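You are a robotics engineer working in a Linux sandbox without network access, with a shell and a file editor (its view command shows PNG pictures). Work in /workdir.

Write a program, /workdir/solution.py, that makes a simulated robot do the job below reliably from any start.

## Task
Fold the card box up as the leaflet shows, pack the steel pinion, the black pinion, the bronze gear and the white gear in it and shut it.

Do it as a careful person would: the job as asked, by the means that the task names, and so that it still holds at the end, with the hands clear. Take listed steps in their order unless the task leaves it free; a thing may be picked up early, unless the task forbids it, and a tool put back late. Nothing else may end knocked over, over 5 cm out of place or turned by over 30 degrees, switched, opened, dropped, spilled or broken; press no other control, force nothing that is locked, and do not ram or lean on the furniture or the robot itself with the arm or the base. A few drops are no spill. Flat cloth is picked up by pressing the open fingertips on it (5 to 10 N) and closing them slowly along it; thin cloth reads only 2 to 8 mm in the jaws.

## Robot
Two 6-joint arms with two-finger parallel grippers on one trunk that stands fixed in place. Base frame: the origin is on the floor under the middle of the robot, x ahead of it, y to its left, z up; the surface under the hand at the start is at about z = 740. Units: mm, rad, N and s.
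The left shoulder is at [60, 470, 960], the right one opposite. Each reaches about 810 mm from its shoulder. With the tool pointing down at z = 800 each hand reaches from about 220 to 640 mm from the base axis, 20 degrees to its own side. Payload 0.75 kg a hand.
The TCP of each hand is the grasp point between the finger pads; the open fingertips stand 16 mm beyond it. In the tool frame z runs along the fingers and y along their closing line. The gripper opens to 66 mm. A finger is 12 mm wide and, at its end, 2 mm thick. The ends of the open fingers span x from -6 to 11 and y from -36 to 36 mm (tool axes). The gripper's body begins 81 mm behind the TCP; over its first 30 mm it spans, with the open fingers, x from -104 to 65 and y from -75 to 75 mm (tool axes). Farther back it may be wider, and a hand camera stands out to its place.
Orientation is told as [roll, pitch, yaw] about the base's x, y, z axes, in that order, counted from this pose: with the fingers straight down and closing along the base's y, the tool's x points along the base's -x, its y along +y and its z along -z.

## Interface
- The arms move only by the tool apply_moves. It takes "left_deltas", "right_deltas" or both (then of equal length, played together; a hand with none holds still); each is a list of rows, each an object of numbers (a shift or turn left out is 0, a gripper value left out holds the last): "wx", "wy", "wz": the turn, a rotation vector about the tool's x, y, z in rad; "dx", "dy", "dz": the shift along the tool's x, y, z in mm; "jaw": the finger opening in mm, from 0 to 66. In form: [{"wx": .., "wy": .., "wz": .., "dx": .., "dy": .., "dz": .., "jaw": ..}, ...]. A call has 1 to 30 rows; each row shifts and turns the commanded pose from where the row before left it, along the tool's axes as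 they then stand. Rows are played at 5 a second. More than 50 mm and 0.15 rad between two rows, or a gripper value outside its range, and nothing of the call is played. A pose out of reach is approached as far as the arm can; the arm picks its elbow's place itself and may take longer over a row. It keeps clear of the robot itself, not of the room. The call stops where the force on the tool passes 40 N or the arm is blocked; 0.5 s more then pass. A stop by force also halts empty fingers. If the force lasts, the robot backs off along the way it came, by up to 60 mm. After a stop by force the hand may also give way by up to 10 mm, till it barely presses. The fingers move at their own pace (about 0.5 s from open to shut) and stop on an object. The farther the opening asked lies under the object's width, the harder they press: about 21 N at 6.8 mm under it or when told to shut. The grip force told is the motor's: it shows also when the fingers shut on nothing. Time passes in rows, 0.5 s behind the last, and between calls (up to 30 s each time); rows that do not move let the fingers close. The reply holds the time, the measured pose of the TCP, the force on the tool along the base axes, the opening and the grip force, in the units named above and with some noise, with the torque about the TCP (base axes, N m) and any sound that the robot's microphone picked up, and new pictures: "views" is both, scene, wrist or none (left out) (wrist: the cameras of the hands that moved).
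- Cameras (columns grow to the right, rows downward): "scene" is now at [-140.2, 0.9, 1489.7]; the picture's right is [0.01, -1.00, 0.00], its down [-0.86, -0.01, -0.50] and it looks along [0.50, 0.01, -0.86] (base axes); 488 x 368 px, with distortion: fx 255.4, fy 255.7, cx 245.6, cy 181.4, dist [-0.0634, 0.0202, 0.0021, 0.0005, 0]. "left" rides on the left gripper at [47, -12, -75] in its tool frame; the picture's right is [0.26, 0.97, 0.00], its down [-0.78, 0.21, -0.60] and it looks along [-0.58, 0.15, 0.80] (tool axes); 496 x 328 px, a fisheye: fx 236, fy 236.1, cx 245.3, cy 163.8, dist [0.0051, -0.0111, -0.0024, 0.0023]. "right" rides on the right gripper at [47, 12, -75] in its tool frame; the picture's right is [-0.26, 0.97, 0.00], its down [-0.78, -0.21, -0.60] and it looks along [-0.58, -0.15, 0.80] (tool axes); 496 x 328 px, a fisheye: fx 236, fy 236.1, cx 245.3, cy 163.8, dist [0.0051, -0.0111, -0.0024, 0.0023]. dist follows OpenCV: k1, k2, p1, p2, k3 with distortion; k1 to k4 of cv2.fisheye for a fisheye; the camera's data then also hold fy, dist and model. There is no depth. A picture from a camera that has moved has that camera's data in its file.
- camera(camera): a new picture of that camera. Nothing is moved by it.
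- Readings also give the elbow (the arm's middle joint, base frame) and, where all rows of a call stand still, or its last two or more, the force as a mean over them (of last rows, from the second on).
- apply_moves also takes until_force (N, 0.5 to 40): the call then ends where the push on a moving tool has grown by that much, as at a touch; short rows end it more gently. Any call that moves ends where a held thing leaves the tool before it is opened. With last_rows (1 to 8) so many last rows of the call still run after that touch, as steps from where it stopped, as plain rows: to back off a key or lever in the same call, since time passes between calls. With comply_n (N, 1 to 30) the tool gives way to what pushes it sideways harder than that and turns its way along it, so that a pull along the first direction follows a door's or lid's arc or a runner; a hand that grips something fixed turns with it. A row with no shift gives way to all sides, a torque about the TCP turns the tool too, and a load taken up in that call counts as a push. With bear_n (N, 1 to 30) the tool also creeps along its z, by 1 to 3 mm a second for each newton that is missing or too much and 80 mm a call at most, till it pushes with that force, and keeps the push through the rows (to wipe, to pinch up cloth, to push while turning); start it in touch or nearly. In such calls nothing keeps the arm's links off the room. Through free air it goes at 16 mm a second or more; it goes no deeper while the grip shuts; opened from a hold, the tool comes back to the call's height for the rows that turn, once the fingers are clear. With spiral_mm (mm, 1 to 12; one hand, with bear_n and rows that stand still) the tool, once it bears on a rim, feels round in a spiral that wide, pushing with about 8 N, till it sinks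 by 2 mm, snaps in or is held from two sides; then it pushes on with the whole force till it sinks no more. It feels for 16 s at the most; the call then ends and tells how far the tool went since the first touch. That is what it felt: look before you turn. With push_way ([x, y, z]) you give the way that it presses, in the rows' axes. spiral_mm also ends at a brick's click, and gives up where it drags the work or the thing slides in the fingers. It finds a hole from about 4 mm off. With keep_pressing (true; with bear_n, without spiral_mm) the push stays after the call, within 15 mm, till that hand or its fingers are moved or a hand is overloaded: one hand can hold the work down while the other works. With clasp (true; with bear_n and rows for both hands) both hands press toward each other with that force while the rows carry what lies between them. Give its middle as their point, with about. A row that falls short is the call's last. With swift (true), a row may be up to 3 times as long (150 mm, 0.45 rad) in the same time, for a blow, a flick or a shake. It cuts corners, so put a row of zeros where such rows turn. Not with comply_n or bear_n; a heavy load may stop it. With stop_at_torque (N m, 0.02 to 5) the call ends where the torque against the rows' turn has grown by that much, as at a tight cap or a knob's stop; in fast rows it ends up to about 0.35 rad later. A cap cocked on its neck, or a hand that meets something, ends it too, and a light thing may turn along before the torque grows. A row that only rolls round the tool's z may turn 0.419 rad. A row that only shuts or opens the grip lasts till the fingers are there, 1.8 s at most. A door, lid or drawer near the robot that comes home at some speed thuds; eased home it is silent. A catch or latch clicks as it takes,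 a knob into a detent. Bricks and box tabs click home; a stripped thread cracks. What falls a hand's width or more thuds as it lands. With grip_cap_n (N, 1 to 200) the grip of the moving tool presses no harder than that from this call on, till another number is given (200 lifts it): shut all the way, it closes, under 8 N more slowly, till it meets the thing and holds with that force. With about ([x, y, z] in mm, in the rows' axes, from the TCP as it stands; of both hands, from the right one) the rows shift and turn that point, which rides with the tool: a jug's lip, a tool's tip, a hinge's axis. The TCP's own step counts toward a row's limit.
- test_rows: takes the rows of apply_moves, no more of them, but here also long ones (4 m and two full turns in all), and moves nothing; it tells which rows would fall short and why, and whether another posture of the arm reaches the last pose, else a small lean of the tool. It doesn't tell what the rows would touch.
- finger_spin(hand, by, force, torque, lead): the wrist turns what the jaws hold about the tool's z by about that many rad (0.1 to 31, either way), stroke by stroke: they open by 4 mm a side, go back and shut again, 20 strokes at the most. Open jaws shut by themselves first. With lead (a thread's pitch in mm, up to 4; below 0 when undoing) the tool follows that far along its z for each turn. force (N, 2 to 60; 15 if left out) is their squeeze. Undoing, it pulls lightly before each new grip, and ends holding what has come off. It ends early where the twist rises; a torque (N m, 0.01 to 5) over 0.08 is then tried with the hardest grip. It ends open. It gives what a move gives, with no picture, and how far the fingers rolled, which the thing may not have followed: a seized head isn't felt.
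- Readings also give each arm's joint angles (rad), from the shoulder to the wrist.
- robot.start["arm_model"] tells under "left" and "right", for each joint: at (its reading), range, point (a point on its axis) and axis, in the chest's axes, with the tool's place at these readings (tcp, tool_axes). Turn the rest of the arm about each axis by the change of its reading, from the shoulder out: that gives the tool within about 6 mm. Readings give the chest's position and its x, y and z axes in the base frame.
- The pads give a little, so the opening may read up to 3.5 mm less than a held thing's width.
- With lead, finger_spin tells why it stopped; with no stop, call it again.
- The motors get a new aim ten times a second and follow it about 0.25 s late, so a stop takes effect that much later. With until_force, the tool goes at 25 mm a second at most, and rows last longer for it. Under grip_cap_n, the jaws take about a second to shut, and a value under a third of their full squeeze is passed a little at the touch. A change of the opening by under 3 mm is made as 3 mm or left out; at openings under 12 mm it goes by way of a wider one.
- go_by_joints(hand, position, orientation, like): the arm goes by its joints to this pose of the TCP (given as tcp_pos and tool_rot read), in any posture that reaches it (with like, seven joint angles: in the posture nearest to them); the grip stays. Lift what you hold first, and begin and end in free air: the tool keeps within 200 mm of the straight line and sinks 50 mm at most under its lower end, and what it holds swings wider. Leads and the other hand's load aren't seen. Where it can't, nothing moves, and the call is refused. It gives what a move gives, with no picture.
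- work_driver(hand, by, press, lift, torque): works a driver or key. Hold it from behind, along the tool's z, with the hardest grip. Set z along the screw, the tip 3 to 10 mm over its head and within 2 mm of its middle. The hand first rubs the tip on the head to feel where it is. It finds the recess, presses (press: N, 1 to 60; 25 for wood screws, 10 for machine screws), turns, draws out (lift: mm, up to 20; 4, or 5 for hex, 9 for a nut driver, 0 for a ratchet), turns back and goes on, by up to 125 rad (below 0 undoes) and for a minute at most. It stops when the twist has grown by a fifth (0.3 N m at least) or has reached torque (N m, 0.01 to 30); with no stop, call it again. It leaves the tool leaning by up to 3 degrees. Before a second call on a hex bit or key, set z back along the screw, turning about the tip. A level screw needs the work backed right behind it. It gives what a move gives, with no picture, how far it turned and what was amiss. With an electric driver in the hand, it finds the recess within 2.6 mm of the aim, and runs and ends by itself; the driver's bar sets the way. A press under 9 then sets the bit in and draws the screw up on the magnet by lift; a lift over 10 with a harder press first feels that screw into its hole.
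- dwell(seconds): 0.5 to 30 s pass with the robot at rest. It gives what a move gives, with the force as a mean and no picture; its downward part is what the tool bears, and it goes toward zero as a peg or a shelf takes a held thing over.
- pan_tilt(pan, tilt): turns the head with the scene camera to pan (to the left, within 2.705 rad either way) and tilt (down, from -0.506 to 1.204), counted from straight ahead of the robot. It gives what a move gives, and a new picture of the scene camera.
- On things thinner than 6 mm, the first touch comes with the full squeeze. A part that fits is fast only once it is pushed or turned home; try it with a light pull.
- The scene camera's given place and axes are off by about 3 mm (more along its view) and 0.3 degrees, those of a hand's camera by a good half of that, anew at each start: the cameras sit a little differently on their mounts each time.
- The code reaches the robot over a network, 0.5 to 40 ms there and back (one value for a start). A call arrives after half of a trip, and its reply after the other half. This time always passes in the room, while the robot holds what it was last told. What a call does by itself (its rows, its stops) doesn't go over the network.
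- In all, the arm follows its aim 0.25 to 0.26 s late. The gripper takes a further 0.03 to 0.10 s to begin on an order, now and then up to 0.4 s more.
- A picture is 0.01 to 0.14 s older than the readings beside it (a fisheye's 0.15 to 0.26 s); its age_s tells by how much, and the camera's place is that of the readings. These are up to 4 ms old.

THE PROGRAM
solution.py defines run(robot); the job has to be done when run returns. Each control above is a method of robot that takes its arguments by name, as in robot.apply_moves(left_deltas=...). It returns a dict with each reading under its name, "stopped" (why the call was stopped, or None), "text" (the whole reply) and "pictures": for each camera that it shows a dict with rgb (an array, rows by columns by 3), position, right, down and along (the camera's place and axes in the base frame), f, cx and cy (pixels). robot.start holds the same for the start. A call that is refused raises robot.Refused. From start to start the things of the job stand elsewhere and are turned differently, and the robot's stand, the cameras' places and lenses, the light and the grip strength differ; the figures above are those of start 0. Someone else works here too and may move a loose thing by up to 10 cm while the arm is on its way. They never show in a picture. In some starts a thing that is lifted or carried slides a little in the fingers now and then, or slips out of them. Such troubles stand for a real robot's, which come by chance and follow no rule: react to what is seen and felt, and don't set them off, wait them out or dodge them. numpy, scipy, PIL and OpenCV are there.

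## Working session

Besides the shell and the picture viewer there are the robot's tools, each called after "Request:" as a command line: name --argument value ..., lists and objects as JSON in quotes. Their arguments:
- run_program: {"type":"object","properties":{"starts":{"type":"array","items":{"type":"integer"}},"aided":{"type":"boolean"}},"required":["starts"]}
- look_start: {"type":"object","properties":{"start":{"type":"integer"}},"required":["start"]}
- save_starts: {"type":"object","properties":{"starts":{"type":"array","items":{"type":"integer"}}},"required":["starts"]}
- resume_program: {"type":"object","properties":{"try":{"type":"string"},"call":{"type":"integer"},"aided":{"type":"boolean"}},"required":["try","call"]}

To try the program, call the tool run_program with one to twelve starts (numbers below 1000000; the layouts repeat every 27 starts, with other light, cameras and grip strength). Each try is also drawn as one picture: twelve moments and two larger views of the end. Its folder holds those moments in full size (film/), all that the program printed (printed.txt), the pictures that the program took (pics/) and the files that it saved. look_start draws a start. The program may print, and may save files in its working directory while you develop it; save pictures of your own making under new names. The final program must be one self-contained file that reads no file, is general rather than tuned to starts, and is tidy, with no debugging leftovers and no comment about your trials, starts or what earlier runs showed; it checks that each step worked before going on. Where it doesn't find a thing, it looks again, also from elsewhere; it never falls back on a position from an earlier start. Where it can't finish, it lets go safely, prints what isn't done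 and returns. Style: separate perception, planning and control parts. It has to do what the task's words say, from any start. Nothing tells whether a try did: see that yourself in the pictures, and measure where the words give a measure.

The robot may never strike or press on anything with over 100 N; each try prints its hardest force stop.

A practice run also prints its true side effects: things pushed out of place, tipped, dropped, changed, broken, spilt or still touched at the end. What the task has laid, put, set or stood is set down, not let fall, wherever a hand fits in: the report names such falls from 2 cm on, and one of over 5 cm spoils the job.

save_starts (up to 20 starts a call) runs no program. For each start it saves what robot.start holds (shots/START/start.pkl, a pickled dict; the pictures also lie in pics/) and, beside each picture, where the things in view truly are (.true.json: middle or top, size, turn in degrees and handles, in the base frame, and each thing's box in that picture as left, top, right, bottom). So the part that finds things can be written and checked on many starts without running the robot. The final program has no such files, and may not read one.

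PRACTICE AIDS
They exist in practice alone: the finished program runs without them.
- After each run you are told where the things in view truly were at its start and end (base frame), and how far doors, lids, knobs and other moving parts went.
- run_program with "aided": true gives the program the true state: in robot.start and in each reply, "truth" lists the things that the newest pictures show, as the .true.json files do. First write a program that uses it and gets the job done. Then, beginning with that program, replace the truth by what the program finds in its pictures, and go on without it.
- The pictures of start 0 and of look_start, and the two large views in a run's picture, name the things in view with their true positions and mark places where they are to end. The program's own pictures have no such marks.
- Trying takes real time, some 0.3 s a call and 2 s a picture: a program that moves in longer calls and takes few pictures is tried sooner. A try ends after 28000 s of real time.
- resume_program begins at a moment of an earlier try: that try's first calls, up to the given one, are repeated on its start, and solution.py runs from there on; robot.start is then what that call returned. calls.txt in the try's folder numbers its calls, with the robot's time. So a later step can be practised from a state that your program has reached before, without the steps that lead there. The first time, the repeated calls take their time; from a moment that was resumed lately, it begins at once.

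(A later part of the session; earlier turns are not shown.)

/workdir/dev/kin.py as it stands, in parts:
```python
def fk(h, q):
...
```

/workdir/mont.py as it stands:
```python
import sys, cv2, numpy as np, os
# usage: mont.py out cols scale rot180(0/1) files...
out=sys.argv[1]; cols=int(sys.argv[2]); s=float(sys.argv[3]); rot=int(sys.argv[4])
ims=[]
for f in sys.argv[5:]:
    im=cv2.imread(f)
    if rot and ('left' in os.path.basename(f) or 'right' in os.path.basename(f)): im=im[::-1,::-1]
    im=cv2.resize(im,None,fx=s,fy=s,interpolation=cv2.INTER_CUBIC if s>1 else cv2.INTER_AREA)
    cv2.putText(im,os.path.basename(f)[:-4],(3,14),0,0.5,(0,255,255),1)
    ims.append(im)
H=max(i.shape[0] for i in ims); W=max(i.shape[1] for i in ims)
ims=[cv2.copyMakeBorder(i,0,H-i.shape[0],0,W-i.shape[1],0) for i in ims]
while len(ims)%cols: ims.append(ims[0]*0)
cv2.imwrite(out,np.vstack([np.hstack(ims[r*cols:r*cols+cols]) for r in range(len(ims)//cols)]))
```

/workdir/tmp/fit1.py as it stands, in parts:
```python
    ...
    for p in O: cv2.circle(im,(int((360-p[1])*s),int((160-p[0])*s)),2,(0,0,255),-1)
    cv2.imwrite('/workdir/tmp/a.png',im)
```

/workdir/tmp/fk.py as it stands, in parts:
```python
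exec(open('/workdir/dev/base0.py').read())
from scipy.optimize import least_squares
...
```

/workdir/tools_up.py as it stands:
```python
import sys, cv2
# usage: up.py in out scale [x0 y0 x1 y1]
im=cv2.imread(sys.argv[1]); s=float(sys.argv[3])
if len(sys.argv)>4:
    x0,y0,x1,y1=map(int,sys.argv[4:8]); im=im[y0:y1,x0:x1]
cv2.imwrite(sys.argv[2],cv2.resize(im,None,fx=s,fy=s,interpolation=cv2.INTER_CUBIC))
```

Request:
run_program --starts '[0,1]'

```text
start 0: the program ran to its end; ended at 160 s after 170 calls; force stops 0; side effects: none; picture: runs/006_start0/film.png
truly, at the start (base frame, mm): card box middle [381.0, 28.0, 741.0], turned 0.0 degrees; steel pinion middle [606.0, 103.0, 749.0], turned -39.0 degrees; card box inside top [381.0, 29.0, 743.0], turned 0.0 degrees; black pinion middle [591.0, 231.0, 749.0], turned 88.0 degrees; bronze gear middle [583.0, 299.0, 749.0], turned -73.0 degrees; white gear middle [583.0, -101.0, 749.0], turned 9.0 degrees; card box front wall middle [380.0, -81.0, 741.0], turned to -0.0 degrees (shut 90.0, open 0.0); card box wall top middle [380.0, -110.0, 741.0], turned to -0.0 degrees (shut 90.0, open 0.0); card box inner wall middle [380.0, -140.0, 741.0], turned to -0.0 degrees (shut 90.0, open 0.0); card box left front ear middle [272.0, -79.0, 741.0], turned to -0.0 degrees (shut 90.0, open 0.0); card box left side middle [273.0, 29.0, 741.0], turned to -0.0 degrees (shut 90.0, open 0.0); card box right front ear middle [488.0, -81.0, 741.0], turned to -0.0 degrees (shut 90.0, open 0.0); card box lid middle [383.0, 239.0, 741.0], turned to 0.0 degrees (shut 90.0, open 0.0); card box back wall middle [382.0, 136.0, 741.0], turned to -0.0 degrees (shut 90.0, open 0.0); card box right side middle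 [489.0, 27.0, 741.0], turned to -0.0 degrees (shut 90.0, open 0.0); card box left lid wing middle [285.0, 243.0, 741.0], turned to 0.0 degrees (shut 90.0, open 0.0)
truly, at the end (base frame, mm): card box middle [381.0, 28.0, 741.0], turned 0.0 degrees; steel pinion middle [606.0, 103.0, 749.0], turned -39.0 degrees; card box inside top [381.0, 29.0, 743.0], turned 0.0 degrees; black pinion middle [591.0, 231.0, 749.0], turned 88.0 degrees; bronze gear middle [583.0, 299.0, 749.0], turned -73.0 degrees; white gear middle [583.0, -101.0, 749.0], turned 9.0 degrees; card box left side middle [273.0, 29.0, 741.0], turned to -0.0 degrees (shut 90.0, open 0.0); card box front wall middle [380.0, -81.0, 741.0], turned to -0.0 degrees (shut 90.0, open 0.0); card box left front ear middle [272.0, -79.0, 741.0], turned to -0.0 degrees (shut 90.0, open 0.0); card box back wall middle [382.0, 136.0, 741.0], turned to -0.0 degrees (shut 90.0, open 0.0); card box wall top middle [380.0, -110.0, 741.0], turned to -0.0 degrees (shut 90.0, open 0.0); card box left back ear middle [274.0, 136.0, 741.0], turned to 0.0 degrees (shut 90.0, open 0.0); card box right side middle [489.0, 27.0, 741.0], turned to -0.0 degrees (shut 90.0, open 0.0); card box inner wall middle [380.0, -140.0, 741.0], turned to -0.0 degrees (shut 90.0, open 0.0); card box right front ear middle [488.0, -81.0, 741.0], turned to -0.0 degrees (shut 90.0, open 0.0); card box right back ear middle [490.0, 134.0, 741.0], turned to 0.0 degrees (shut 90.0, open 0.0)
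truly, parts that move: card box front wall turns from 90 (shut) to 0 (open) degrees: -0 at the start, -0 to -0 on the way, -0 at the end; card box wall top turns from 90 (shut) to 0 (open) degrees: -0 at the start, -0 to -0 on the way, -0 at the end; card box inner wall turns from 90 (shut) to 0 (open) degrees: -0 at the start, -0 to -0 on the way, -0 at the end; card box left front ear turns from 90 (shut) to 0 (open) degrees: -0 at the start, -0 to -0 on the way, -0 at the end; card box left side turns from 90 (shut) to 0 (open) degrees: -0 at the start, -0 to -0 on the way, -0 at the end; card box right front ear turns from 90 (shut) to 0 (open) degrees: -0 at the start, -0 to -0 on the way, -0 at the end; card box lid turns from 90 (shut) to 0 (open) degrees: 0 at the start, 0 to 0 on the way, 0 at the end; card box back wall turns from 90 (shut) to 0 (open) degrees: -0 at the start, -0 to -0 on the way, -0 at the end

start 1: the program ran to its end; ended at 158 s after 170 calls; force stops 0; side effects: none; picture: runs/006_start1/film.png
truly, at the start (base frame, mm): card box middle [321.0, 70.0, 741.0], turned 18.0 degrees; steel pinion middle [481.0, 185.0, 749.0], turned -8.0 degrees; card box inside top [321.0, 72.0, 743.0], turned 18.0 degrees; black pinion middle [557.0, 154.0, 749.0], turned 122.0 degrees; bronze gear middle [533.0, 44.0, 749.0], turned -7.0 degrees; white gear middle [500.0, -116.0, 749.0], turned 119.0 degrees; card box right lid wing middle [349.0, 304.0, 741.0], turned to 0.0 degrees (shut 90.0, open 0.0); card box wall top middle [363.0, -62.0, 741.0], turned to -0.0 degrees (shut 90.0, open 0.0); card box front wall middle [354.0, -33.0, 741.0], turned to -0.0 degrees (shut 90.0, open 0.0); card box right back ear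 middle [392.0, 205.0, 741.0], turned to 0.0 degrees (shut 90.0, open 0.0); card box inner wall middle [372.0, -90.0, 741.0], turned to -0.0 degrees (shut 90.0, open 0.0); card box left front ear middle [251.0, -65.0, 741.0], turned to -0.0 degrees (shut 90.0, open 0.0); card box right front ear middle [457.0, 0.0, 741.0], turned to -0.0 degrees (shut 90.0, open 0.0); card box left side middle [218.0, 37.0, 741.0], turned to -0.0 degrees (shut 90.0, open 0.0); card box right side middle [424.0, 103.0, 741.0], turned to -0.0 degrees (shut 90.0, open 0.0); card box lid middle [257.0, 271.0, 741.0], turned to 0.0 degrees (shut 90.0, open 0.0)
truly, at the end (base frame, mm): card box middle [321.0, 70.0, 741.0], turned 18.0 degrees; steel pinion middle [481.0, 185.0, 749.0], turned -8.0 degrees; card box inside top [321.0, 72.0, 743.0], turned 18.0 degrees; black pinion middle [557.0, 154.0, 749.0], turned 122.0 degrees; bronze gear middle [533.0, 44.0, 749.0], turned -7.0 degrees; white gear middle [500.0, -116.0, 749.0], turned 119.0 degrees; card box front wall middle [354.0, -33.0, 741.0], turned to -0.0 degrees (shut 90.0, open 0.0); card box wall top middle [363.0, -62.0, 741.0], turned to -0.0 degrees (shut 90.0, open 0.0); card box inner wall middle [372.0, -90.0, 741.0], turned to -0.0 degrees (shut 90.0, open 0.0); card box right front ear middle [457.0, 0.0, 741.0], turned to -0.0 degrees (shut 90.0, open 0.0); card box left front ear middle [251.0, -65.0, 741.0], turned to -0.0 degrees (shut 90.0, open 0.0); card box right side middle [424.0, 103.0, 741.0], turned to -0.0 degrees (shut 90.0, open 0.0); card box left side middle [218.0, 37.0, 741.0], turned to -0.0 degrees (shut 90.0, open 0.0); card box back wall middle [288.0, 173.0, 741.0], turned to -0.0 degrees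 (shut 90.0, open 0.0); card box right back ear middle [392.0, 205.0, 741.0], turned to 0.0 degrees (shut 90.0, open 0.0); card box lid middle [257.0, 271.0, 741.0], turned to 0.0 degrees (shut 90.0, open 0.0)
truly, parts that move: card box right lid wing turns from 90 (shut) to 0 (open) degrees: 0 at the start, 0 to 0 on the way, 0 at the end; card box wall top turns from 90 (shut) to 0 (open) degrees: -0 at the start, -0 to -0 on the way, -0 at the end; card box front wall turns from 90 (shut) to 0 (open) degrees: -0 at the start, -0 to -0 on the way, -0 at the end; card box right back ear turns from 90 (shut) to 0 (open) degrees: 0 at the start, 0 to 0 on the way, 0 at the end; card box inner wall turns from 90 (shut) to 0 (open) degrees: -0 at the start, -0 to -0 on the way, -0 at the end; card box left front ear turns from 90 (shut) to 0 (open) degrees: -0 at the start, -0 to -0 on the way, -0 at the end; card box right front ear turns from 90 (shut) to 0 (open) degrees: -0 at the start, -0 to -0 on the way, -0 at the end; card box left side turns from 90 (shut) to 0 (open) degrees: -0 at the start, -0 to -0 on the way, -0 at the end
```

```bash
cd /workdir; cat > tmp/fr.py <<'E'
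exec(open('/workdir/dev/base0.py').read()); exec(open('/workdir/dev/kin.py').read())
from scipy.optimize import least_squares
W,H=420,260; img=np.full((H*4,W*4,3),255,'u1')
for run in (0,1):
  L=pickle.load(open(f'/workdir/runs/006_start{run}/log.pkl','rb'))
  for hi,h in enumerate(('right','left')):
    D=[l for l in L if l[0]==h]
    qc=np.array([l[1] for l in D]); q=np.array([l[2] for l in D]); q2=np.array([l[3] for l in D])
    e=(q-qc)*1000; dq=np.diff(np.vstack([q[:1],q2]),axis=0)*1000
    tau=[]
    for a in q:
        p,R,F=fk(h,a); m=[((F[1][0]+F[2][0])/2,0.8,1),((F[2][0]+F[3][0])/2,0.7,2),(p-R[:,2]*130,1.0,5)]
        tau.append([sum(w*np.cross(c-F[j][0],[0,0,-9.81])@F[j][1]/1000 for c,w,k in m if k>=j) for j in range(6)])
    tau=np.array(tau)
    print(run,h,'short',sum(l[7] for l in D),'creep',np.abs(q2-q).max(0)*1000)
    for j in range(6):
        up=dq[:,j]>8; dn=dq[:,j]<-8
        def f(m):
            A=np.c_[np.ones(m.sum()),tau[m,j]]; x=np.linalg.lstsq(A,e[m,j],rcond=None)[0]; return x,np.std(e[m,j]-A@x).round(1),e[m,j].mean().round(1)
        print(' j',j,'up',*f(up),'down',*f(dn),'tau',tau[:,j].min().round(1),tau[:,j].max().round(1))
        if run==0:
            k=hi*6+j; ox,oy=(k%4)*W,(k//4)*H
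            cv2.line(img,(ox,oy+H//2),(ox+W-10,oy+H//2),(0,0,0)); cv2.line(img,(ox+W//2,oy),(ox+W//2,oy+H-10),(0,0,0))
            for a,c in zip(dq[:,j],e[:,j]): cv2.circle(img,(int(ox+W/2+np.clip(a*3,-200,200)),int(oy+H/2-c*5)),2,(0,0,255),-1)
            cv2.putText(img,f'{h}{j}',(ox+5,oy+15),0,0.5,0)
cv2.imwrite('/workdir/tmp/a.png',img[:H*3])
E
python3 tmp/fr.py
```

```text
0 right short 0 creep [ 5.  5.  9. 21. 14. 20.]
 j 0 up [-2.66  0.  ] 2.7 -2.7 down [3.38 0.  ] 2.1 3.4 tau 0.0 0.0
 j 1 up [-32.62   2.62] 5.4 -11.2 down [0.53 3.65] 2.7 27.6 tau 5.1 10.1
 j 2 up [-8.69 -0.82] 4.9 -11.5 down [33.62 -7.71] 7.2 5.9 tau 2.4 4.1
 j 3 up [ -4.12 -20.2 ] 5.2 -2.7 down [  5.66 -13.75] 8.7 5.9 tau -0.3 0.3
 j 4 up [-2.53 -6.31] 6.5 -2.6 down [  7.07 -11.19] 4.4 5.8 tau -0.3 0.4
 j 5 up [-7.3 -0. ] 6.1 -7.3 down [0.78 0.  ] 5.2 0.8 tau -0.0 0.0
0 left short 0 creep [ 2.  7. 16. 19.  7. 18.]
 j 0 up [-3.09  0.  ] 2.1 -3.1 down [3.57 0.  ] 1.8 3.6 tau 0.0 0.0
 j 1 up [-31.19   2.68] 6.0 -10.8 down [-1.55  4.35] 3.6 28.5 tau 4.8 10.0
 j 2 up [12.35 -6.84] 6.3 -10.5 down [32.49 -6.45] 7.1 10.5 tau 2.8 4.2
 j 3 up [ -8.51 -13.8 ] 7.8 -6.4 down [  1.5  -14.84] 5.9 2.5 tau -0.4 0.3
 j 4 up [-4.49  1.17] 4.6 -4.6 down [7.76 3.5 ] 4.6 7.7 tau -0.4 0.2
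 j 5 up [-5.94 -0.  ] 6.4 -5.9 down [ 4.44 -0.  ] 6.5 4.4 tau -0.0 0.0
1 right short 0 creep [ 4.  9. 12.  9.  8.  9.]
 j 0 up [-2.73  0.  ] 1.6 -2.7 down [3. 0.] 1.7 3.0 tau 0.0 0.0
 j 1 up [-31.77   2.21] 3.5 -14.0 down [-3.83  4.02] 3.6 25.7 tau 5.1 10.1
 j 2 up [20.4  -9.38] 5.1 -11.8 down [27.65 -5.51] 5.4 7.8 tau 2.4 4.1
 j 3 up [ -3.66 -25.98] 9.6 -1.6 down [  1.8  -21.76] 7.4 2.2 tau -0.3 0.3
 j 4 up [-4.61  6.47] 5.3 -4.4 down [8.48 2.16] 6.8 8.7 tau -0.3 0.4
 j 5 up [-3.75  0.  ] 5.3 -3.7 down [1.16 0.  ] 7.7 1.2 tau -0.0 0.0
1 left short 0 creep [ 4.  7. 10. 10.  5.  5.]
 j 0 up [-3.59  0.  ] 2.0 -3.6 down [4.7 0. ] 2.3 4.7 tau 0.0 0.0
 j 1 up [-21.11   1.39] 4.0 -10.8 down [-2.75  4.4 ] 2.9 28.3 tau 4.8 10.0
 j 2 up [ 0.17 -2.96] 5.0 -9.8 down [39.69 -9.09] 5.3 8.7 tau 2.8 4.2
 j 3 up [-20.8  -31.03] 8.5 -16.1 down [ -8.16 -22.98] 5.5 -6.3 tau -0.4 0.3
 j 4 up [-5.52 23.58] 5.0 -7.6 down [ 6.52 25.09] 5.1 6.4 tau -0.3 0.2
 j 5 up [ 0.08 -0.  ] 8.6 0.1 down [7.97 0.  ] 9.9 8.0 tau -0.0 0.0
```

View /workdir/tmp/a.png

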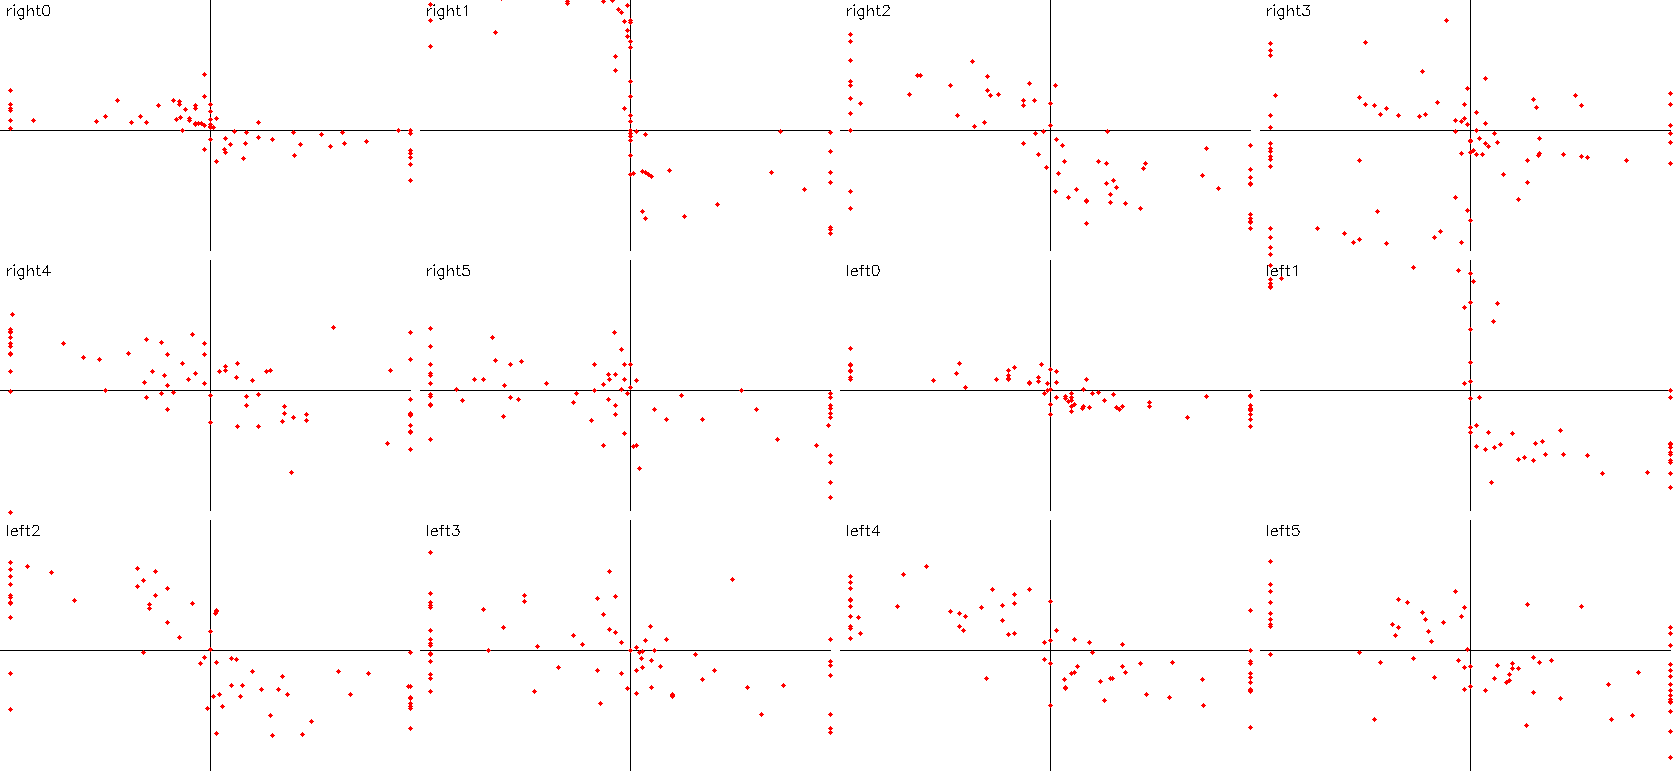

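```bash
cd /workdir; cat > tmp/fr2.py <<'E'
exec(open('/workdir/dev/base0.py').read()); exec(open('/workdir/dev/kin.py').read())
np.set_printoptions(precision=0)
L=pickle.load(open(f'/workdir/runs/006_start1/log.pkl','rb'))
h='left'
D=[l for l in L if l[0]==h]
qc=np.array([l[1] for l in D]); q=np.array([l[2] for l in D]); q2=np.array([l[3] for l in D])
e=(q-qc)*1000; dq=np.diff(np.vstack([q[:1],q2]),axis=0)*1000
T=[]
for i,l in enumerate(D):
    p,R,F=fk(h,q[i]); tau=np.array([np.cross(p-a,l[5])@b/1000+np.dot(l[6],b) for a,b in F]); T.append(tau)
    if i<40: print(i,'dq',dq[i].clip(-99,99).astype(int),'e',e[i].round().astype(int),'tau*100',(tau*100).round().astype(int),'creep',((q2[i]-q[i])*1000).round().astype(int) if i%5==0 else '')
T=np.array(T)
for j in range(6):
    A=np.c_[np.ones(len(T)),T[:,j]]; x=np.linalg.lstsq(A,e[:,j],rcond=None)[0]; print(j,x.round(1).tolist(),np.std(e[:,j]-A@x))
E
python3 tmp/fr2.py
```

```text
0 dq [ 0  7 -5  3  0  0] e [ -2 -22  19  -7 -11   4] tau*100 [ 82  67 347 -69 186   2] creep [ 0  7 -5  3  0  0]
1 dq [  7  30 -32   2  29  54] e [ -1 -15  14  -5 -11  -6] tau*100 [ 65  40 341 -76 196  -4] creep 
2 dq [ 10  12 -20  11  12   7] e [ -2 -11   8  -6  -5  -4] tau*100 [ 98  59 362 -71 210  -3] creep 
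3 dq [  1  46 -63   8  47   0] e [ -4 -15  14  -6  -8   0] tau*100 [ 94  83 362 -75 207   2] creep 
4 dq [ -3  21 -42   4  24   4] e [  3 -11  10  -8  -7  -5] tau*100 [134  60 344 -59 213  -3] creep 
5 dq [ 99  99 -99 -99 -99  99] e [ -2   3 -15  -7  13  -1] tau*100 [ 59 312 522 -19 417   2] creep [ 0  4 -6  0  2  0]
6 dq [ 47   0 -22 -18  99  99] e [ -1   2   0 -11  -6  -7] tau*100 [ 51 148 282  -5 244  -3] creep 
7 dq [ 17  37 -99 -16  76  25] e [  0   0  -2 -16  -2  -1] tau*100 [ 70 260 487 -12 467   0] creep 
8 dq [  2   2  32  18 -92  21] e [ -3  16 -28 -16  19   0] tau*100 [ -59 -229 -278   -5 -204   -6] creep 
9 dq [  0  -8  91   5 -62 -20] e [ -2  43  -7 -13   3  -1] tau*100 [ -67 -193 -550   11 -523   -1] creep 
10 dq [-99 -99  99  99 -99 -99] e [  7  29 -15 -17   1  15] tau*100 [-106   45 -312   15 -214   -7] creep [-2 -4  5  4  0 -5]
11 dq [ 99   2  30   5 -99  43] e [ -8 -11  -5  -7   3  -4] tau*100 [ -50 -169 -128   10   -6   -3] creep 
12 dq [  3  17 -23  21  30 -24] e [  1 -13   8 -16  -8   7] tau*100 [128  59 350 -35 195  -2] creep 
13 dq [-26   9  18  48 -11 -99] e [  2 -10 -15 -18   7  12] tau*100 [ -12 -190 -152   27   -3   -5] creep 
14 dq [-2  5  3 21 -8 -7] e [  1  -7  -9 -16   7  12] tau*100 [   5 -116  -11    2   59   -5] creep 
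15 dq [ 99  24 -99 -99  99  99] e [-4 -7  9 -3 -7  1] tau*100 [-27 179 439  12 239   1] creep [ 0  2 -5 -7  4  0]
16 dq [ 11 -73  58 -26 -72  -3] e [ -4  34 -12  -6  10   2] tau*100 [  28  -48 -397    1 -251    5] creep 
17 dq [ -7 -14  14 -13 -31  23] e [  6  33  -9 -13  10   7] tau*100 [  94  -56 -414   20 -255    5] creep 
18 dq [  5 -33  46  19 -32 -28] e [ -3  34 -11 -12   7   6] tau*100 [  35   18 -366   -7 -243    0] creep 
19 dq [ 12 -14  21 -24 -30  36] e [ -2  32  -6 -11   2   6] tau*100 [ -26  -70 -441  -22 -259    3] creep 
20 dq [-99  99 -99  99  99 -24] e [  4 -10   7 -26 -10  -1] tau*100 [259 126 398 -66 287  -3] creep [-2  1 -1 10  2  0]
21 dq [  9 -68  99 -99 -47  -5] e [-6 38 -9 -1  0  2] tau*100 [-198   62 -321   32 -285    3] creep 
22 dq [-16  -3   0  12   0 -20] e [  2  27   2 -16  -5   6] tau*100 [-17 230 103 -57 -34  -4] creep 
23 dq [ 32 -38  -2 -47  35  99] e [-4 35  5 -8 -8 -6] tau*100 [-39 274 151 -62 -32   3] creep 
24 dq [ 1 -1  0  0  6 -4] e [  4  36  -5 -19  -2   8] tau*100 [ -77  189  -76  -29 -181   -3] creep 
25 dq [ 48 -99  99 -99 -99 -25] e [ -2  30 -14  -8   7   7] tau*100 [ -95  -11 -350    2 -211    0] creep [ 2 -4  8 -9 -5  5]
26 dq [-99  65 -99  20  99 -37] e [  5 -16  14  -6 -11   2] tau*100 [ 42  87 390 -38 221  -4] creep 
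27 dq [ -4   4   7  -4  -8 -14] e [ 2 -4 -7 -3  3  2] tau*100 [  -6 -156 -221   37  -67    7] creep 
28 dq [-11   0 -12  -2  48  11] e [  6 -10   9 -14  -8   3] tau*100 [ 90  88 374 -21 207  -6] creep 
29 dq [ 5 12 -9  7  2  4] e [ -4 -14   8  -8  -5  -2] tau*100 [ 43 146 436 -48 219  -6] creep 
30 dq [-99  99 -79  99  23 -99] e [  5 -13  11  -6 -12  -1] tau*100 [124  56 358 -78 216  -6] creep [-2  2 -2  3  2 -1]
31 dq [ 99  86 -99 -99  18  99] e [ -6 -15  16   6 -12 -11] tau*100 [ 88  71 357 -49 231   0] creep 
32 dq [ 9  3  8 -9 18 16] e [ -4  22  -8  -3 -11  -1] tau*100 [-133  -57 -345   35 -271    1] creep 
33 dq [ 24 -36  88 -37 -18   7] e [-6 31 -9  2  1 -3] tau*100 [-130    4 -380   36 -275   -1] creep 
34 dq [  0  -9  25   2 -20 -11] e [  0  29 -10  -7   3   8] tau*100 [-117   -5 -391   29 -275   -4] creep 
35 dq [-28 -99  99  99 -99 -99] e [  1  30 -18 -17   9   6] tau*100 [ -66   63 -290   41 -151   -6] creep [ 0 -2  4  7 -1 -2]
36 dq [ 96 -99  99 -23   1  99] e [ -5  25  -7   6 -12 -10] tau*100 [-120  131 -231   29 -195    6] creep 
37 dq [ 18  -1   3 -14 -24  28] e [ -6   8   1   3   7 -12] tau*100 [ -8  90  89 -12  35   5] creep 
38 dq [ 97  64 -56 -12 -65  99] e [ -5 -10   5  -3   7  -9] tau*100 [ 27   2 295 -47 154  -1] creep 
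39 dq [ 24   2 -23 -77   1  87] e [ -3   0   7  -8 -11   0] tau*100 [ 46 112 325 -45 109   3] creep 
0 [-0.2, 1.0] 3.97246146995374
1 [7.2, 1.0] 18.563220547400498
2 [-0.9, 2.6] 6.191061015549381
3 [-10.7, -1.9] 9.346843499166054
4 [-1.1, -1.2] 8.349209466306188
5 [3.2, 5.3] 9.28485730226145
```

```bash
mkdir -p /workdir/src; cd /workdir
cat > src/a_geometry.py <<'E'
"""Fold a die-cut mailer box, pack four gears in it and shut it.

Parts: geometry (arm, camera and box models), perception, control, plan.
Units are mm and rad; crease angles and tool leans are given in degrees.
"""
import cv2
import numpy as np
from scipy.ndimage import map_coordinates
from scipy.optimize import least_squares
from scipy.spatial.transform import Rotation

# ----------------------------------------------------------------------------
# Geometry
# ----------------------------------------------------------------------------
HANDS = ("left", "right")
TABLE = 740.0
CARD = 2.9
TIP = 16.0
EX, EY, EZ = np.eye(3)
TOOL_DOWN = np.diag([-1.0, 1.0, -1.0])
FLANGE = np.array([[0.0, 0, 1], [0, 1, 0], [-1, 0, 0]])


def vec(*values):
    return np.array(values, float)


def unit(v):
    v = np.asarray(v, float)
    return v / np.linalg.norm(v, axis=-1, keepdims=True)


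def turn(rotvec):
    return cv2.Rodrigues(np.asarray(rotvec, float))[0]


def rotvec_of(matrix):
    return Rotation.from_matrix(matrix).as_rotvec()


def frame(rotation=np.eye(3), position=(0, 0, 0)):
    pose = np.eye(4)
    pose[:3, :3], pose[:3, 3] = rotation, position
    return pose


def apply(pose, points):
    return np.asarray(points, float) @ pose[:3, :3].T + pose[:3, 3]


def table_frame(x, y, yaw):
    return frame(turn(EZ * yaw), (x, y, TABLE))


def blend(a, b, share):
    swing = rotvec_of(a[:3, :3].T @ b[:3, :3])
    return frame(a[:3, :3] @ turn(swing * share), a[:3, 3] + share * (b[:3, 3] - a[:3, 3]))


def distance(a, b):
    """Shift and turn between two poses."""
    return (np.linalg.norm(a[:3, 3] - b[:3, 3]),
            np.linalg.norm(rotvec_of(a[:3, :3].T @ b[:3, :3])))


def side_of(hand):
    return 1.0 if hand == "left" else -1.0


def shoulder(hand):
    return vec(60, 470 * side_of(hand), 960)


def forward(hand, q):
    """Tool pose for the six joint angles."""
    sign = -side_of(hand)
    r = turn(EZ * sign * q[0]) @ turn(EY * q[1])
    p = shoulder(hand) + r @ vec(59.5, 0, 300)
    r = r @ turn(EY * (q[2] - np.pi / 2))
    p = p + 300 * r[:, 0]
    r = r @ turn(EX * sign * q[3]) @ turn(EY * q[4]) @ turn(EX * sign * q[5])
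    return frame(r @ FLANGE, p + 200 * r[:, 0])


def inverse(hand, pose):
    """Joint angles (elbow up) for a tool pose; the arm is stretched if it is too far."""
    sign = -side_of(hand)
    wrist = pose[:3, 3] - 200 * pose[:3, 2] - shoulder(hand)
    azimuth, out = np.arctan2(wrist[1], wrist[0]), np.hypot(wrist[0], wrist[1])
    upper, span = np.hypot(59.5, 300), np.linalg.norm(wrist)
    bend = np.arccos(min(1.0, (upper ** 2 + span ** 2 - 300 ** 2) / (2 * upper * span)))
    rise = np.arctan2(wrist[2], out) + bend
    fore = np.arctan2(wrist[2] - upper * np.sin(rise), out - upper * np.cos(rise))
    q1 = np.arctan2(300, 59.5) - rise
    m = (turn(EZ * azimuth) @ turn(-EY * fore)).T @ pose[:3, :3] @ FLANGE.T
    return vec(sign * azimuth, q1, np.pi / 2 - fore - q1, sign * np.arctan2(m[1, 0], -m[2, 0]),
               np.arccos(np.clip(m[0, 0], -1, 1)), sign * np.arctan2(m[0, 1], m[0, 2]))


def read_pose(reply, hand):
    rotation = Rotation.from_euler("xyz", reply[hand + "_tool_rot"]).as_matrix()
    return frame(rotation @ TOOL_DOWN, reply[hand + "_tcp_pos"])


def attitude(heading, lean_x=0.0, lean_y=0.0):
    """Tool axes: fingers down, the hand camera looking toward `heading` (0 is +x), then
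    leant so that the fingers point toward +x by lean_x and toward +y by lean_y (degrees)."""
    lean = np.radians(vec(lean_y, -lean_x, 0))
    return turn(lean) @ turn(EZ * np.radians(heading)) @ TOOL_DOWN


def tip_pose(point, rotation, offset=(0, 0)):
    """Tool pose that puts the fingertips (or a place beside them, in tool x, y) at a point."""
    return frame(rotation, np.asarray(point, float) - rotation @ vec(offset[0], offset[1], TIP))


class Camera:
    """A picture with its lens model and its pose in the base frame."""

    def __init__(self, data):
        u, _, vt = np.linalg.svd(np.array([data["right"], data["down"], data["along"]], float).T)
        self.pose = frame(u @ vt, data["position"])
        self.focal = vec(data["f"], data.get("fy", data["f"]))
        self.centre = vec(data["cx"], data["cy"])
        self.dist = np.asarray(data.get("dist", np.zeros(5)), float)
        self.fisheye = data.get("model") == "fisheye"
        self.rgb = data["rgb"]

    def _distort(self, ab):
        k, r2 = self.dist, (ab ** 2).sum(-1, keepdims=True)
        a, b = ab[..., :1], ab[..., 1:]
        skew = np.concatenate([2 * k[2] * a * b + k[3] * (r2 + 2 * a * a),
                               k[2] * (r2 + 2 * b * b) + 2 * k[3] * a * b], -1)
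        return ab * (1 + r2 * (k[0] + r2 * (k[1] + r2 * k[4]))) + skew

    def _stretch(self, angle):
        k, a2 = self.dist, angle ** 2
        return 1 + a2 * (k[0] + a2 * (k[1] + a2 * (k[2] + a2 * k[3])))

    def project(self, points, pose=None):
        pose = self.pose if pose is None else pose
        local = (np.asarray(points, float) - pose[:3, 3]) @ pose[:3, :3]
        if self.fisheye:
            out = np.maximum(np.linalg.norm(local[..., :2], axis=-1, keepdims=True), 1e-9)
            angle = np.arctan2(out, local[..., 2:])
            flat = local[..., :2] / out * angle * self._stretch(np.minimum(angle, 1.5))
        else:
            flat = self._distort(np.clip(local[..., :2] / np.maximum(local[..., 2:], 1), -2, 2))
        return flat * self.focal + self.centre

    def rays(self, pixels):
        flat = (np.asarray(pixels, float) - self.centre) / self.focal
        if self.fisheye:
            out = np.maximum(np.linalg.norm(flat, axis=-1, keepdims=True), 1e-9)
            angle = out
            for _ in range(6):
                angle = out / self._stretch(angle)
            local = np.concatenate([flat / out * np.sin(angle), np.cos(angle)], -1)
        else:
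            ab = flat
            for _ in range(8):
                ab = ab + flat - self._distort(ab)
            local = unit(np.concatenate([ab, np.ones_like(ab[..., :1])], -1))
        return local @ self.pose[:3, :3].T

    def on_level(self, pixels, z):
        rays, eye = self.rays(pixels), self.pose[:3, 3]
        return eye + rays * (z - eye[2]) / np.minimum(rays[..., 2:], -1e-3)


def mirrored(half):
    return half + [(-x, y) for x, y in reversed(half)]


def blank_panels():
    """name: (parent, point on the crease, crease axis, outline) in the flat blank.

    The box frame lies on the table under the middle of the floor panel, with y toward the lid.
    """
    panels = {
        "floor": (None, None, None, mirrored([(81.5, 81.5), (81.5, -81.5)])),
        "front": ("floor", (0, -81.5), -EX, mirrored([(82.5, -81.5), (82.5, -134.7)])),
        "rim": ("front", (0, -134.7), -EX, mirrored([(78.7, -134.7), (78.7, -141.4)])),
        "inner": ("rim", (0, -141.4), -EX, mirrored(
            [(78.5, -141.4), (76.3, -193), (61, -193), (60, -196), (29, -196), (28, -193)])),
        "back": ("floor", (0, 81.5), EX, mirrored([(81.5, 134.6), (81.5, 81.5)])),
        "lid": ("back", (0, 134.6), EX, mirrored([(77, 287.4), (77, 134.6)])),
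        "flap": ("lid", (0, 287.4), EX, mirrored([(60.5, 330), (72, 287.4)])),
    }
    wing = [(77, 277.5), (121.3, 262), (121.3, 189), (117, 179), (112, 169), (106, 159),
            (100, 151.5), (93, 145.5), (86, 141), (77, 138.5)]
    ear = [(84.5, 78.2), (84.5, 137), (122.5, 137), (133, 118), (133, 78.2)]
    for name, s in (("far", 1), ("near", -1)):
        side = [(81.5 * s, 78.2), (135 * s, 78.2), (135 * s, -78.2), (81.5 * s, -78.2)]
        panels[name + " side"] = ("floor", (81.5 * s, 0), -s * EY, side)
        panels[name + " wing"] = ("lid", (77 * s, 0), -s * EY, [(s * x, y) for x, y in wing])
        for end, e in (("back", 1), ("front", -1)):
            panels[f"{name} {end} ear"] = (name + " side", (0, 78.2 * e), e * EX,
                                           [(s * x, e * y) for x, y in ear])
    return panels


PANELS = blank_panels()


class Box:
    """Where the box lies and how far each crease is folded."""

    def __init__(self, place, angles=None):
        self.place = np.array(place, float)
        self.angles = {name: 0.0 for name in PANELS if name != "floor"}
        self.angles.update(angles or {})

    @property
    def pose(self):
        return table_frame(*self.place)

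    def folded(self, angles):
        return Box(self.place, {**self.angles, **angles})

    def panel_frames(self):
        """For each panel, the map from the flat blank to the box frame."""
        frames = {"floor": np.eye(4)}
        for name, (parent, point, axis, _) in PANELS.items():
            if parent:
                pivot, r = vec(*point, CARD / 2), turn(axis * np.radians(self.angles[name]))
                frames[name] = frames[parent] @ frame(r, pivot - r @ pivot)
        return frames


E
cat > src/c_control.py <<'E'
# ----------------------------------------------------------------------------
# Control
# ----------------------------------------------------------------------------
# How far a joint's aim must lead it while the joint moves up or down (rad).
LEAD_UP = vec(3.0, 11.5, 11.0, 4.0, 4.5, 4.0) / 1000
LEAD_DOWN = -vec(3.5, 27.5, 8.0, 4.0, 7.0, 4.0) / 1000
OPEN = 66.0


class Failure(Exception):
    """A step could not be done."""


class Arm:
    """One arm: its readings, its calibration and the pose that it is commanded to."""

    def __init__(self, hand, reply):
        self.hand = hand
        self.zero = np.zeros(6)
        self.mount = np.eye(4)
        self.jaw = OPEN
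        self.read(reply)
        self.aim = read_pose(reply, hand)
        self.goal = self.q.copy()
        self.lead = np.zeros(6)

    def read(self, reply):
        self.q = inverse(self.hand, read_pose(reply, self.hand))
        self.opening = reply[self.hand + "_opening"]
        self.force = np.array(reply[self.hand + "_ft_force"])

    @property
    def pose(self):
        return forward(self.hand, self.q + self.zero)

    @property
    def target(self):
        return forward(self.hand, self.goal + self.zero)

    def joints_for(self, pose):
        q = inverse(self.hand, pose) - self.zero
        if q[2] < 0.27 or q[1] > 1.2 or not 0.1 < q[4] < 2.17 or max(abs(q[3]), abs(q[5])) > 3.0:
            raise Failure(f"the {self.hand} arm cannot reach {np.round(pose[:3, 3])}")
        return q

    def aim_for(self, q):
        """The command that brings the joints to q against their friction."""
        step = q - self.goal
        full = np.where(step > 0, LEAD_UP, LEAD_DOWN)
        self.lead += (full - self.lead) * np.minimum(1, np.abs(step) / 0.003)
        self.goal = q
        return forward(self.hand, q + self.lead)

    def row_to(self, aim, jaw):
        step = np.linalg.inv(self.aim) @ aim
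        self.aim, self.jaw = aim, jaw
        values = [*step[:3, 3], *rotvec_of(step[:3, :3]), jaw]
        return dict(zip(("dx", "dy", "dz", "wx", "wy", "wz", "jaw"), map(float, values)))

    def resync(self, share=1.0):
        """Take the command to be where the joints' readings and their friction put it."""
        self.aim = blend(self.aim, forward(self.hand, self.q + self.lead), share)
        self.goal = self.q.copy()


class Rig:
    """Moves both arms along paths of true tool poses and takes pictures."""

    def __init__(self, robot):
        self.robot = robot
        self.reply = robot.start
        self.arms = {hand: Arm(hand, robot.start) for hand in HANDS}

    def take(self, reply):
        self.reply = reply
        for arm in self.arms.values():
            arm.read(reply)

    def play(self, paths, speed=150.0, rest=0, **options):
        """Run {hand: [pose or (pose, jaw), ...]} together; True if nothing stopped them."""
        tracks = {hand: self._track(hand, path, speed) for hand, path in paths.items()}
        count = max(map(len, tracks.values())) + rest
        aims = {}
        for hand, track in tracks.items():
            track += track[-1:] * (count - len(track))
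            joints = [self.arms[hand].joints_for(pose) for pose, _ in track]
            aims[hand] = [(q, jaw) for q, (_, jaw) in zip(joints, track)]
        rows = {hand: [] for hand in paths}
        for k in range(count):
            stops = {hand: (self.arms[hand].aim, self.arms[hand].aim_for(aims[hand][k][0]))
                     for hand in paths}
            sizes = np.array([distance(*pair) for pair in stops.values()]) / (48, 0.145)
            parts = int(sizes.max()) + 1
            for hand, (a, b) in stops.items():
                rows[hand] += [self.arms[hand].row_to(blend(a, b, (i + 1) / parts), aims[hand][k][1])
                               for i in range(parts)]
            pending = len(next(iter(rows.values())))
            if pending > 26 or k == count - 1:
                if not self._send(rows, options):
                    return False
                rows = {hand: [] for hand in paths}
        return True

    def _track(self, hand, path, speed):
        arm = self.arms[hand]
        track, last, jaw = [], arm.target, arm.jaw
        for item in path:
            pose, new_jaw = item if isinstance(item, tuple) else (item, jaw)
            shift, swing = distance(last, pose)
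            count = max(1, int(np.ceil(max(shift, swing * 280) * 5 / speed - 0.01)))
            track += [(blend(last, pose, (i + 1) / count), jaw + (new_jaw - jaw) * (i + 1) / count)
                      for i in range(count)]
            last, jaw = pose, new_jaw
        return track

    def _send(self, rows, options):
        self.take(self.robot.apply_moves(**{h + "_deltas": r for h, r in rows.items()}, **options))
        spoilt = self.reply["stopped"] or "out of reach" in self.reply["text"]
        if spoilt:
            for hand in rows:
                self.arms[hand].resync()
        return not spoilt

    def go(self, paths, speed=200.0, within=None):
        """Move through free air, then correct until the tools are within so many mm."""
        clear = self.play(paths, speed, rest=1 if within else 0)
        goals = {hand: self.arms[hand].target for hand in paths}
        for attempt in range(4 if within and clear else 0):
            off = {}
            for hand, goal in goals.items():
                arm = self.arms[hand]
                if np.linalg.norm(apply(arm.pose, EZ * TIP) - apply(goal, EZ * TIP)) > within:
                    arm.resync()
                    off[hand] = [goal]
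            if not off:
                break
            self.play(off, speed, rest=1)
        return clear

    def picture(self, name):
        camera = Camera(self.robot.camera(camera=name)["pictures"][name])
        camera.name = name
        if name in self.arms:
            arm = self.arms[name]
            camera.q = arm.q.copy()
            camera.in_tool = np.linalg.inv(forward(name, arm.q)) @ camera.pose
            camera.pose = arm.pose @ arm.mount @ camera.in_tool
        return camera


E
cat > dev/dbg.py <<'E'
# ---- dev helpers
import pickle, json, os, time
np.set_printoptions(precision=1, suppress=True, linewidth=200)
TRUE_NAMES={'front':'front wall','rim':'wall top','inner':'inner wall','back':'back wall','lid':'lid','flap':'lid flap','far side':'right side','near side':'left side','far wing':'right lid wing','near wing':'left lid wing','far back ear':'right back ear','near back ear':'left back ear','far front ear':'right front ear','near front ear':'left front ear'}
SHORT={'front':'Fr','rim':'Rim','inner':'In','back':'Bk','lid':'Lid','flap':'Fl','far side':'fS','near side':'nS','far wing':'fW','near wing':'nW','far back ear':'fB','near back ear':'nB','far front ear':'fF','near front ear':'nF'}
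class Spy:
    """counts calls and keeps the truth"""
    def __init__(s, robot, n=0):
        s.r=robot; s.n=n; s.start=robot.start; s.Refused=robot.Refused; s.truth={}; s.fresh=set(); s.note(robot.start)
    def note(s, r):
        if 'truth' in r:
            s.fresh=set()
            for t in r['truth']: s.truth[t['name']]=t; s.fresh.add(t['name'])
    def __getattr__(s, name):
        f=getattr(s.r,name)
        def g(**k):
            r=f(**k); s.n+=1; s.note(r)
            if name!='camera':
                extra=[l for l in r['text'].split('\n') if not l.startswith(('t:','left_','right_','chest','head','left joints','right joints','truth'))]
                if extra: print('   [call %d]'%s.n, ' | '.join(extra)[:300])
            return r
        return g
    def angles(s):
        return {k:s.truth['card box '+v]['now'] for k,v in TRUE_NAMES.items() if 'card box '+v in s.truth}
    def place(s):
        t=s.truth['card box']; c=np.array(t['centre'][:2]); yaw=np.radians(t['yaw'])
        A=[(0,0)];B=[c]
        for n,p in (('front wall',(0,-81.5)),('back wall',(0,81.5)),('left side',(-81.5,0)),('right side',(81.5,0))):
            if 'card box '+n in s.fresh: A.append(p); B.append(s.truth['card box '+n]['pivot'][:2])
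        if len(A)>2:
            A=np.array(A,float);B=np.array(B,float);a,b=A-A.mean(0),B-B.mean(0); yaw=np.arctan2((a[:,0]*b[:,1]-a[:,1]*b[:,0]).sum(),(a*b).sum())
            c=B.mean(0)-turn(EZ*yaw)[:2,:2]@A.mean(0)
        return vec(*c,yaw)
    def line(s):
        if 'card box' not in s.truth: return ''
        t=s.truth['card box']; p=s.place()
        return 'box(%.0f,%.0f,%.0f|%.1f t%s) '%(p[0],p[1],t['centre'][2],np.degrees(p[2]),t.get('tilt'))+' '.join('%s%s=%.0f'%('' if 'card box '+TRUE_NAMES[k] in s.fresh else '~',SHORT[k],v) for k,v in s.angles().items() if abs(v)>=1)
def save_state(rig, name, **more):
    pickle.dump(dict(n=rig.robot.n, arms={h:dict(a.__dict__) for h,a in rig.arms.items()}, truth=rig.robot.truth, **more), open('state_%s.pkl'%name,'wb'))
    print('== state',name,'at call',rig.robot.n)
def load_state(robot):
    import base64
    st=pickle.loads(base64.b64decode(STATE))
    spy=Spy(robot,st['n']); spy.truth={**st['truth'],**spy.truth}; rig=Rig(spy)
    for h,a in rig.arms.items(): a.__dict__.update(st['arms'][h])
    return rig,st
def tell(rig, label, box=None, hands=HANDS):
    o=''
    for h in hands:
        a=rig.arms[h]; inv=np.linalg.inv(box.pose) if box is not None else np.eye(4)
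        t=apply(inv@a.pose,EZ*TIP); g=apply(inv@a.target,EZ*TIP)
        o+=' %s tip%s err%s F%s j%.0f'%(h[0].upper(),t,t-g,a.force.round(),a.opening)
    print('#%d'%rig.robot.n,label,o,rig.robot.line())
E
cat > build.py <<'E'
#!/usr/bin/env python3
# build.py [exp.py [state.pkl]] : concatenates src (+ dev helpers and an experiment) into solution.py
import sys,glob,base64,pickle
s=''.join(open(f).read() for f in sorted(glob.glob('/workdir/src/*.py')))
if len(sys.argv)>1:
    s+='\n\n'+open('/workdir/dev/dbg.py').read()
    if len(sys.argv)>2:
        b=open(sys.argv[2],'rb').read(); s+='\nSTATE=%r\n'%base64.b64encode(b); print('resume at call',pickle.loads(b)['n'])
    else: s+='\nSTATE=None\n'
    s+=open(sys.argv[1]).read()
compile(s,'solution.py','exec'); open('/workdir/solution.py','w').write(s)
E
chmod +x build.py
cat > dev/e1.py <<'E'
def run(robot):
    rig=Rig(Spy(robot)); box=Box([381.1,27.68,np.radians(-0.525)]); B=box.pose
    L,R=rig.arms['left'],rig.arms['right']
    R.zero=vec(2.76,-0.28,0.45,-7.08,-2.3,-8.82)/100; L.zero=vec(-0.03,1.44,-2.6,-3.41,4.43,2.43)/100
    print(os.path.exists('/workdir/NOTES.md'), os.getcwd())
    rig.picture('scene')
    hold=attitude(-90,0,-30)
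    rig.play({'left':[(B@tip_pose((0,40,60),hold),0)],'right':[(B@tip_pose((-100,-100,100),attitude(90)),0)]},200)
    tell(rig,'open loop',box)
    rig.go({'left':[B@tip_pose((0,40,30),hold)]},within=1.5); tell(rig,'above',box)
    save_state(rig,'above')
    for z in (10,5,0,-5,-10,-15,-20):
        rig.play({'left':[B@tip_pose((0,40,z),hold)]},50,rest=2); tell(rig,'z%d'%z,box,['left'])
    a=attitude(90,10,0)
    rig.go({'right':[B@tip_pose((-145,-30,60),a),B@tip_pose((-145,-30,15),a)]},within=1.5); tell(rig,'above',box,['right'])
    for z in (5,0,-5,-10):
        rig.play({'right':[B@tip_pose((-145,-30,z),a)]},50,rest=2); tell(rig,'z%d'%z,box,['right'])
    rig.picture('right'); rig.picture('left');rig.picture('scene')
    save_state(rig,'down')
    for x,z in ((-140,-5),(-135,-5),(-131,-3),(-130,0),(-130,3),(-129,6),(-128,10),(-125,15),(-120,20),(-110,25),(-100,30),(-90,30),(-80,30),(-70,30),(-60,30)):
        rig.play({'right':[B@tip_pose((x,-30,z),a)]},50,rest=1); tell(rig,'push',box,['right'])
    rig.picture('left'); rig.picture('scene'); tell(rig,'pic',box,['right'])
    rig.play({'right':[B@tip_pose((-130,-30,70),a)]},50,rest=1); tell(rig,'off',box,['right'])
    rig.picture('scene'); tell(rig,'pic',box,['right'])
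E
./build.py dev/e1.py
```

```text
(no output)
```

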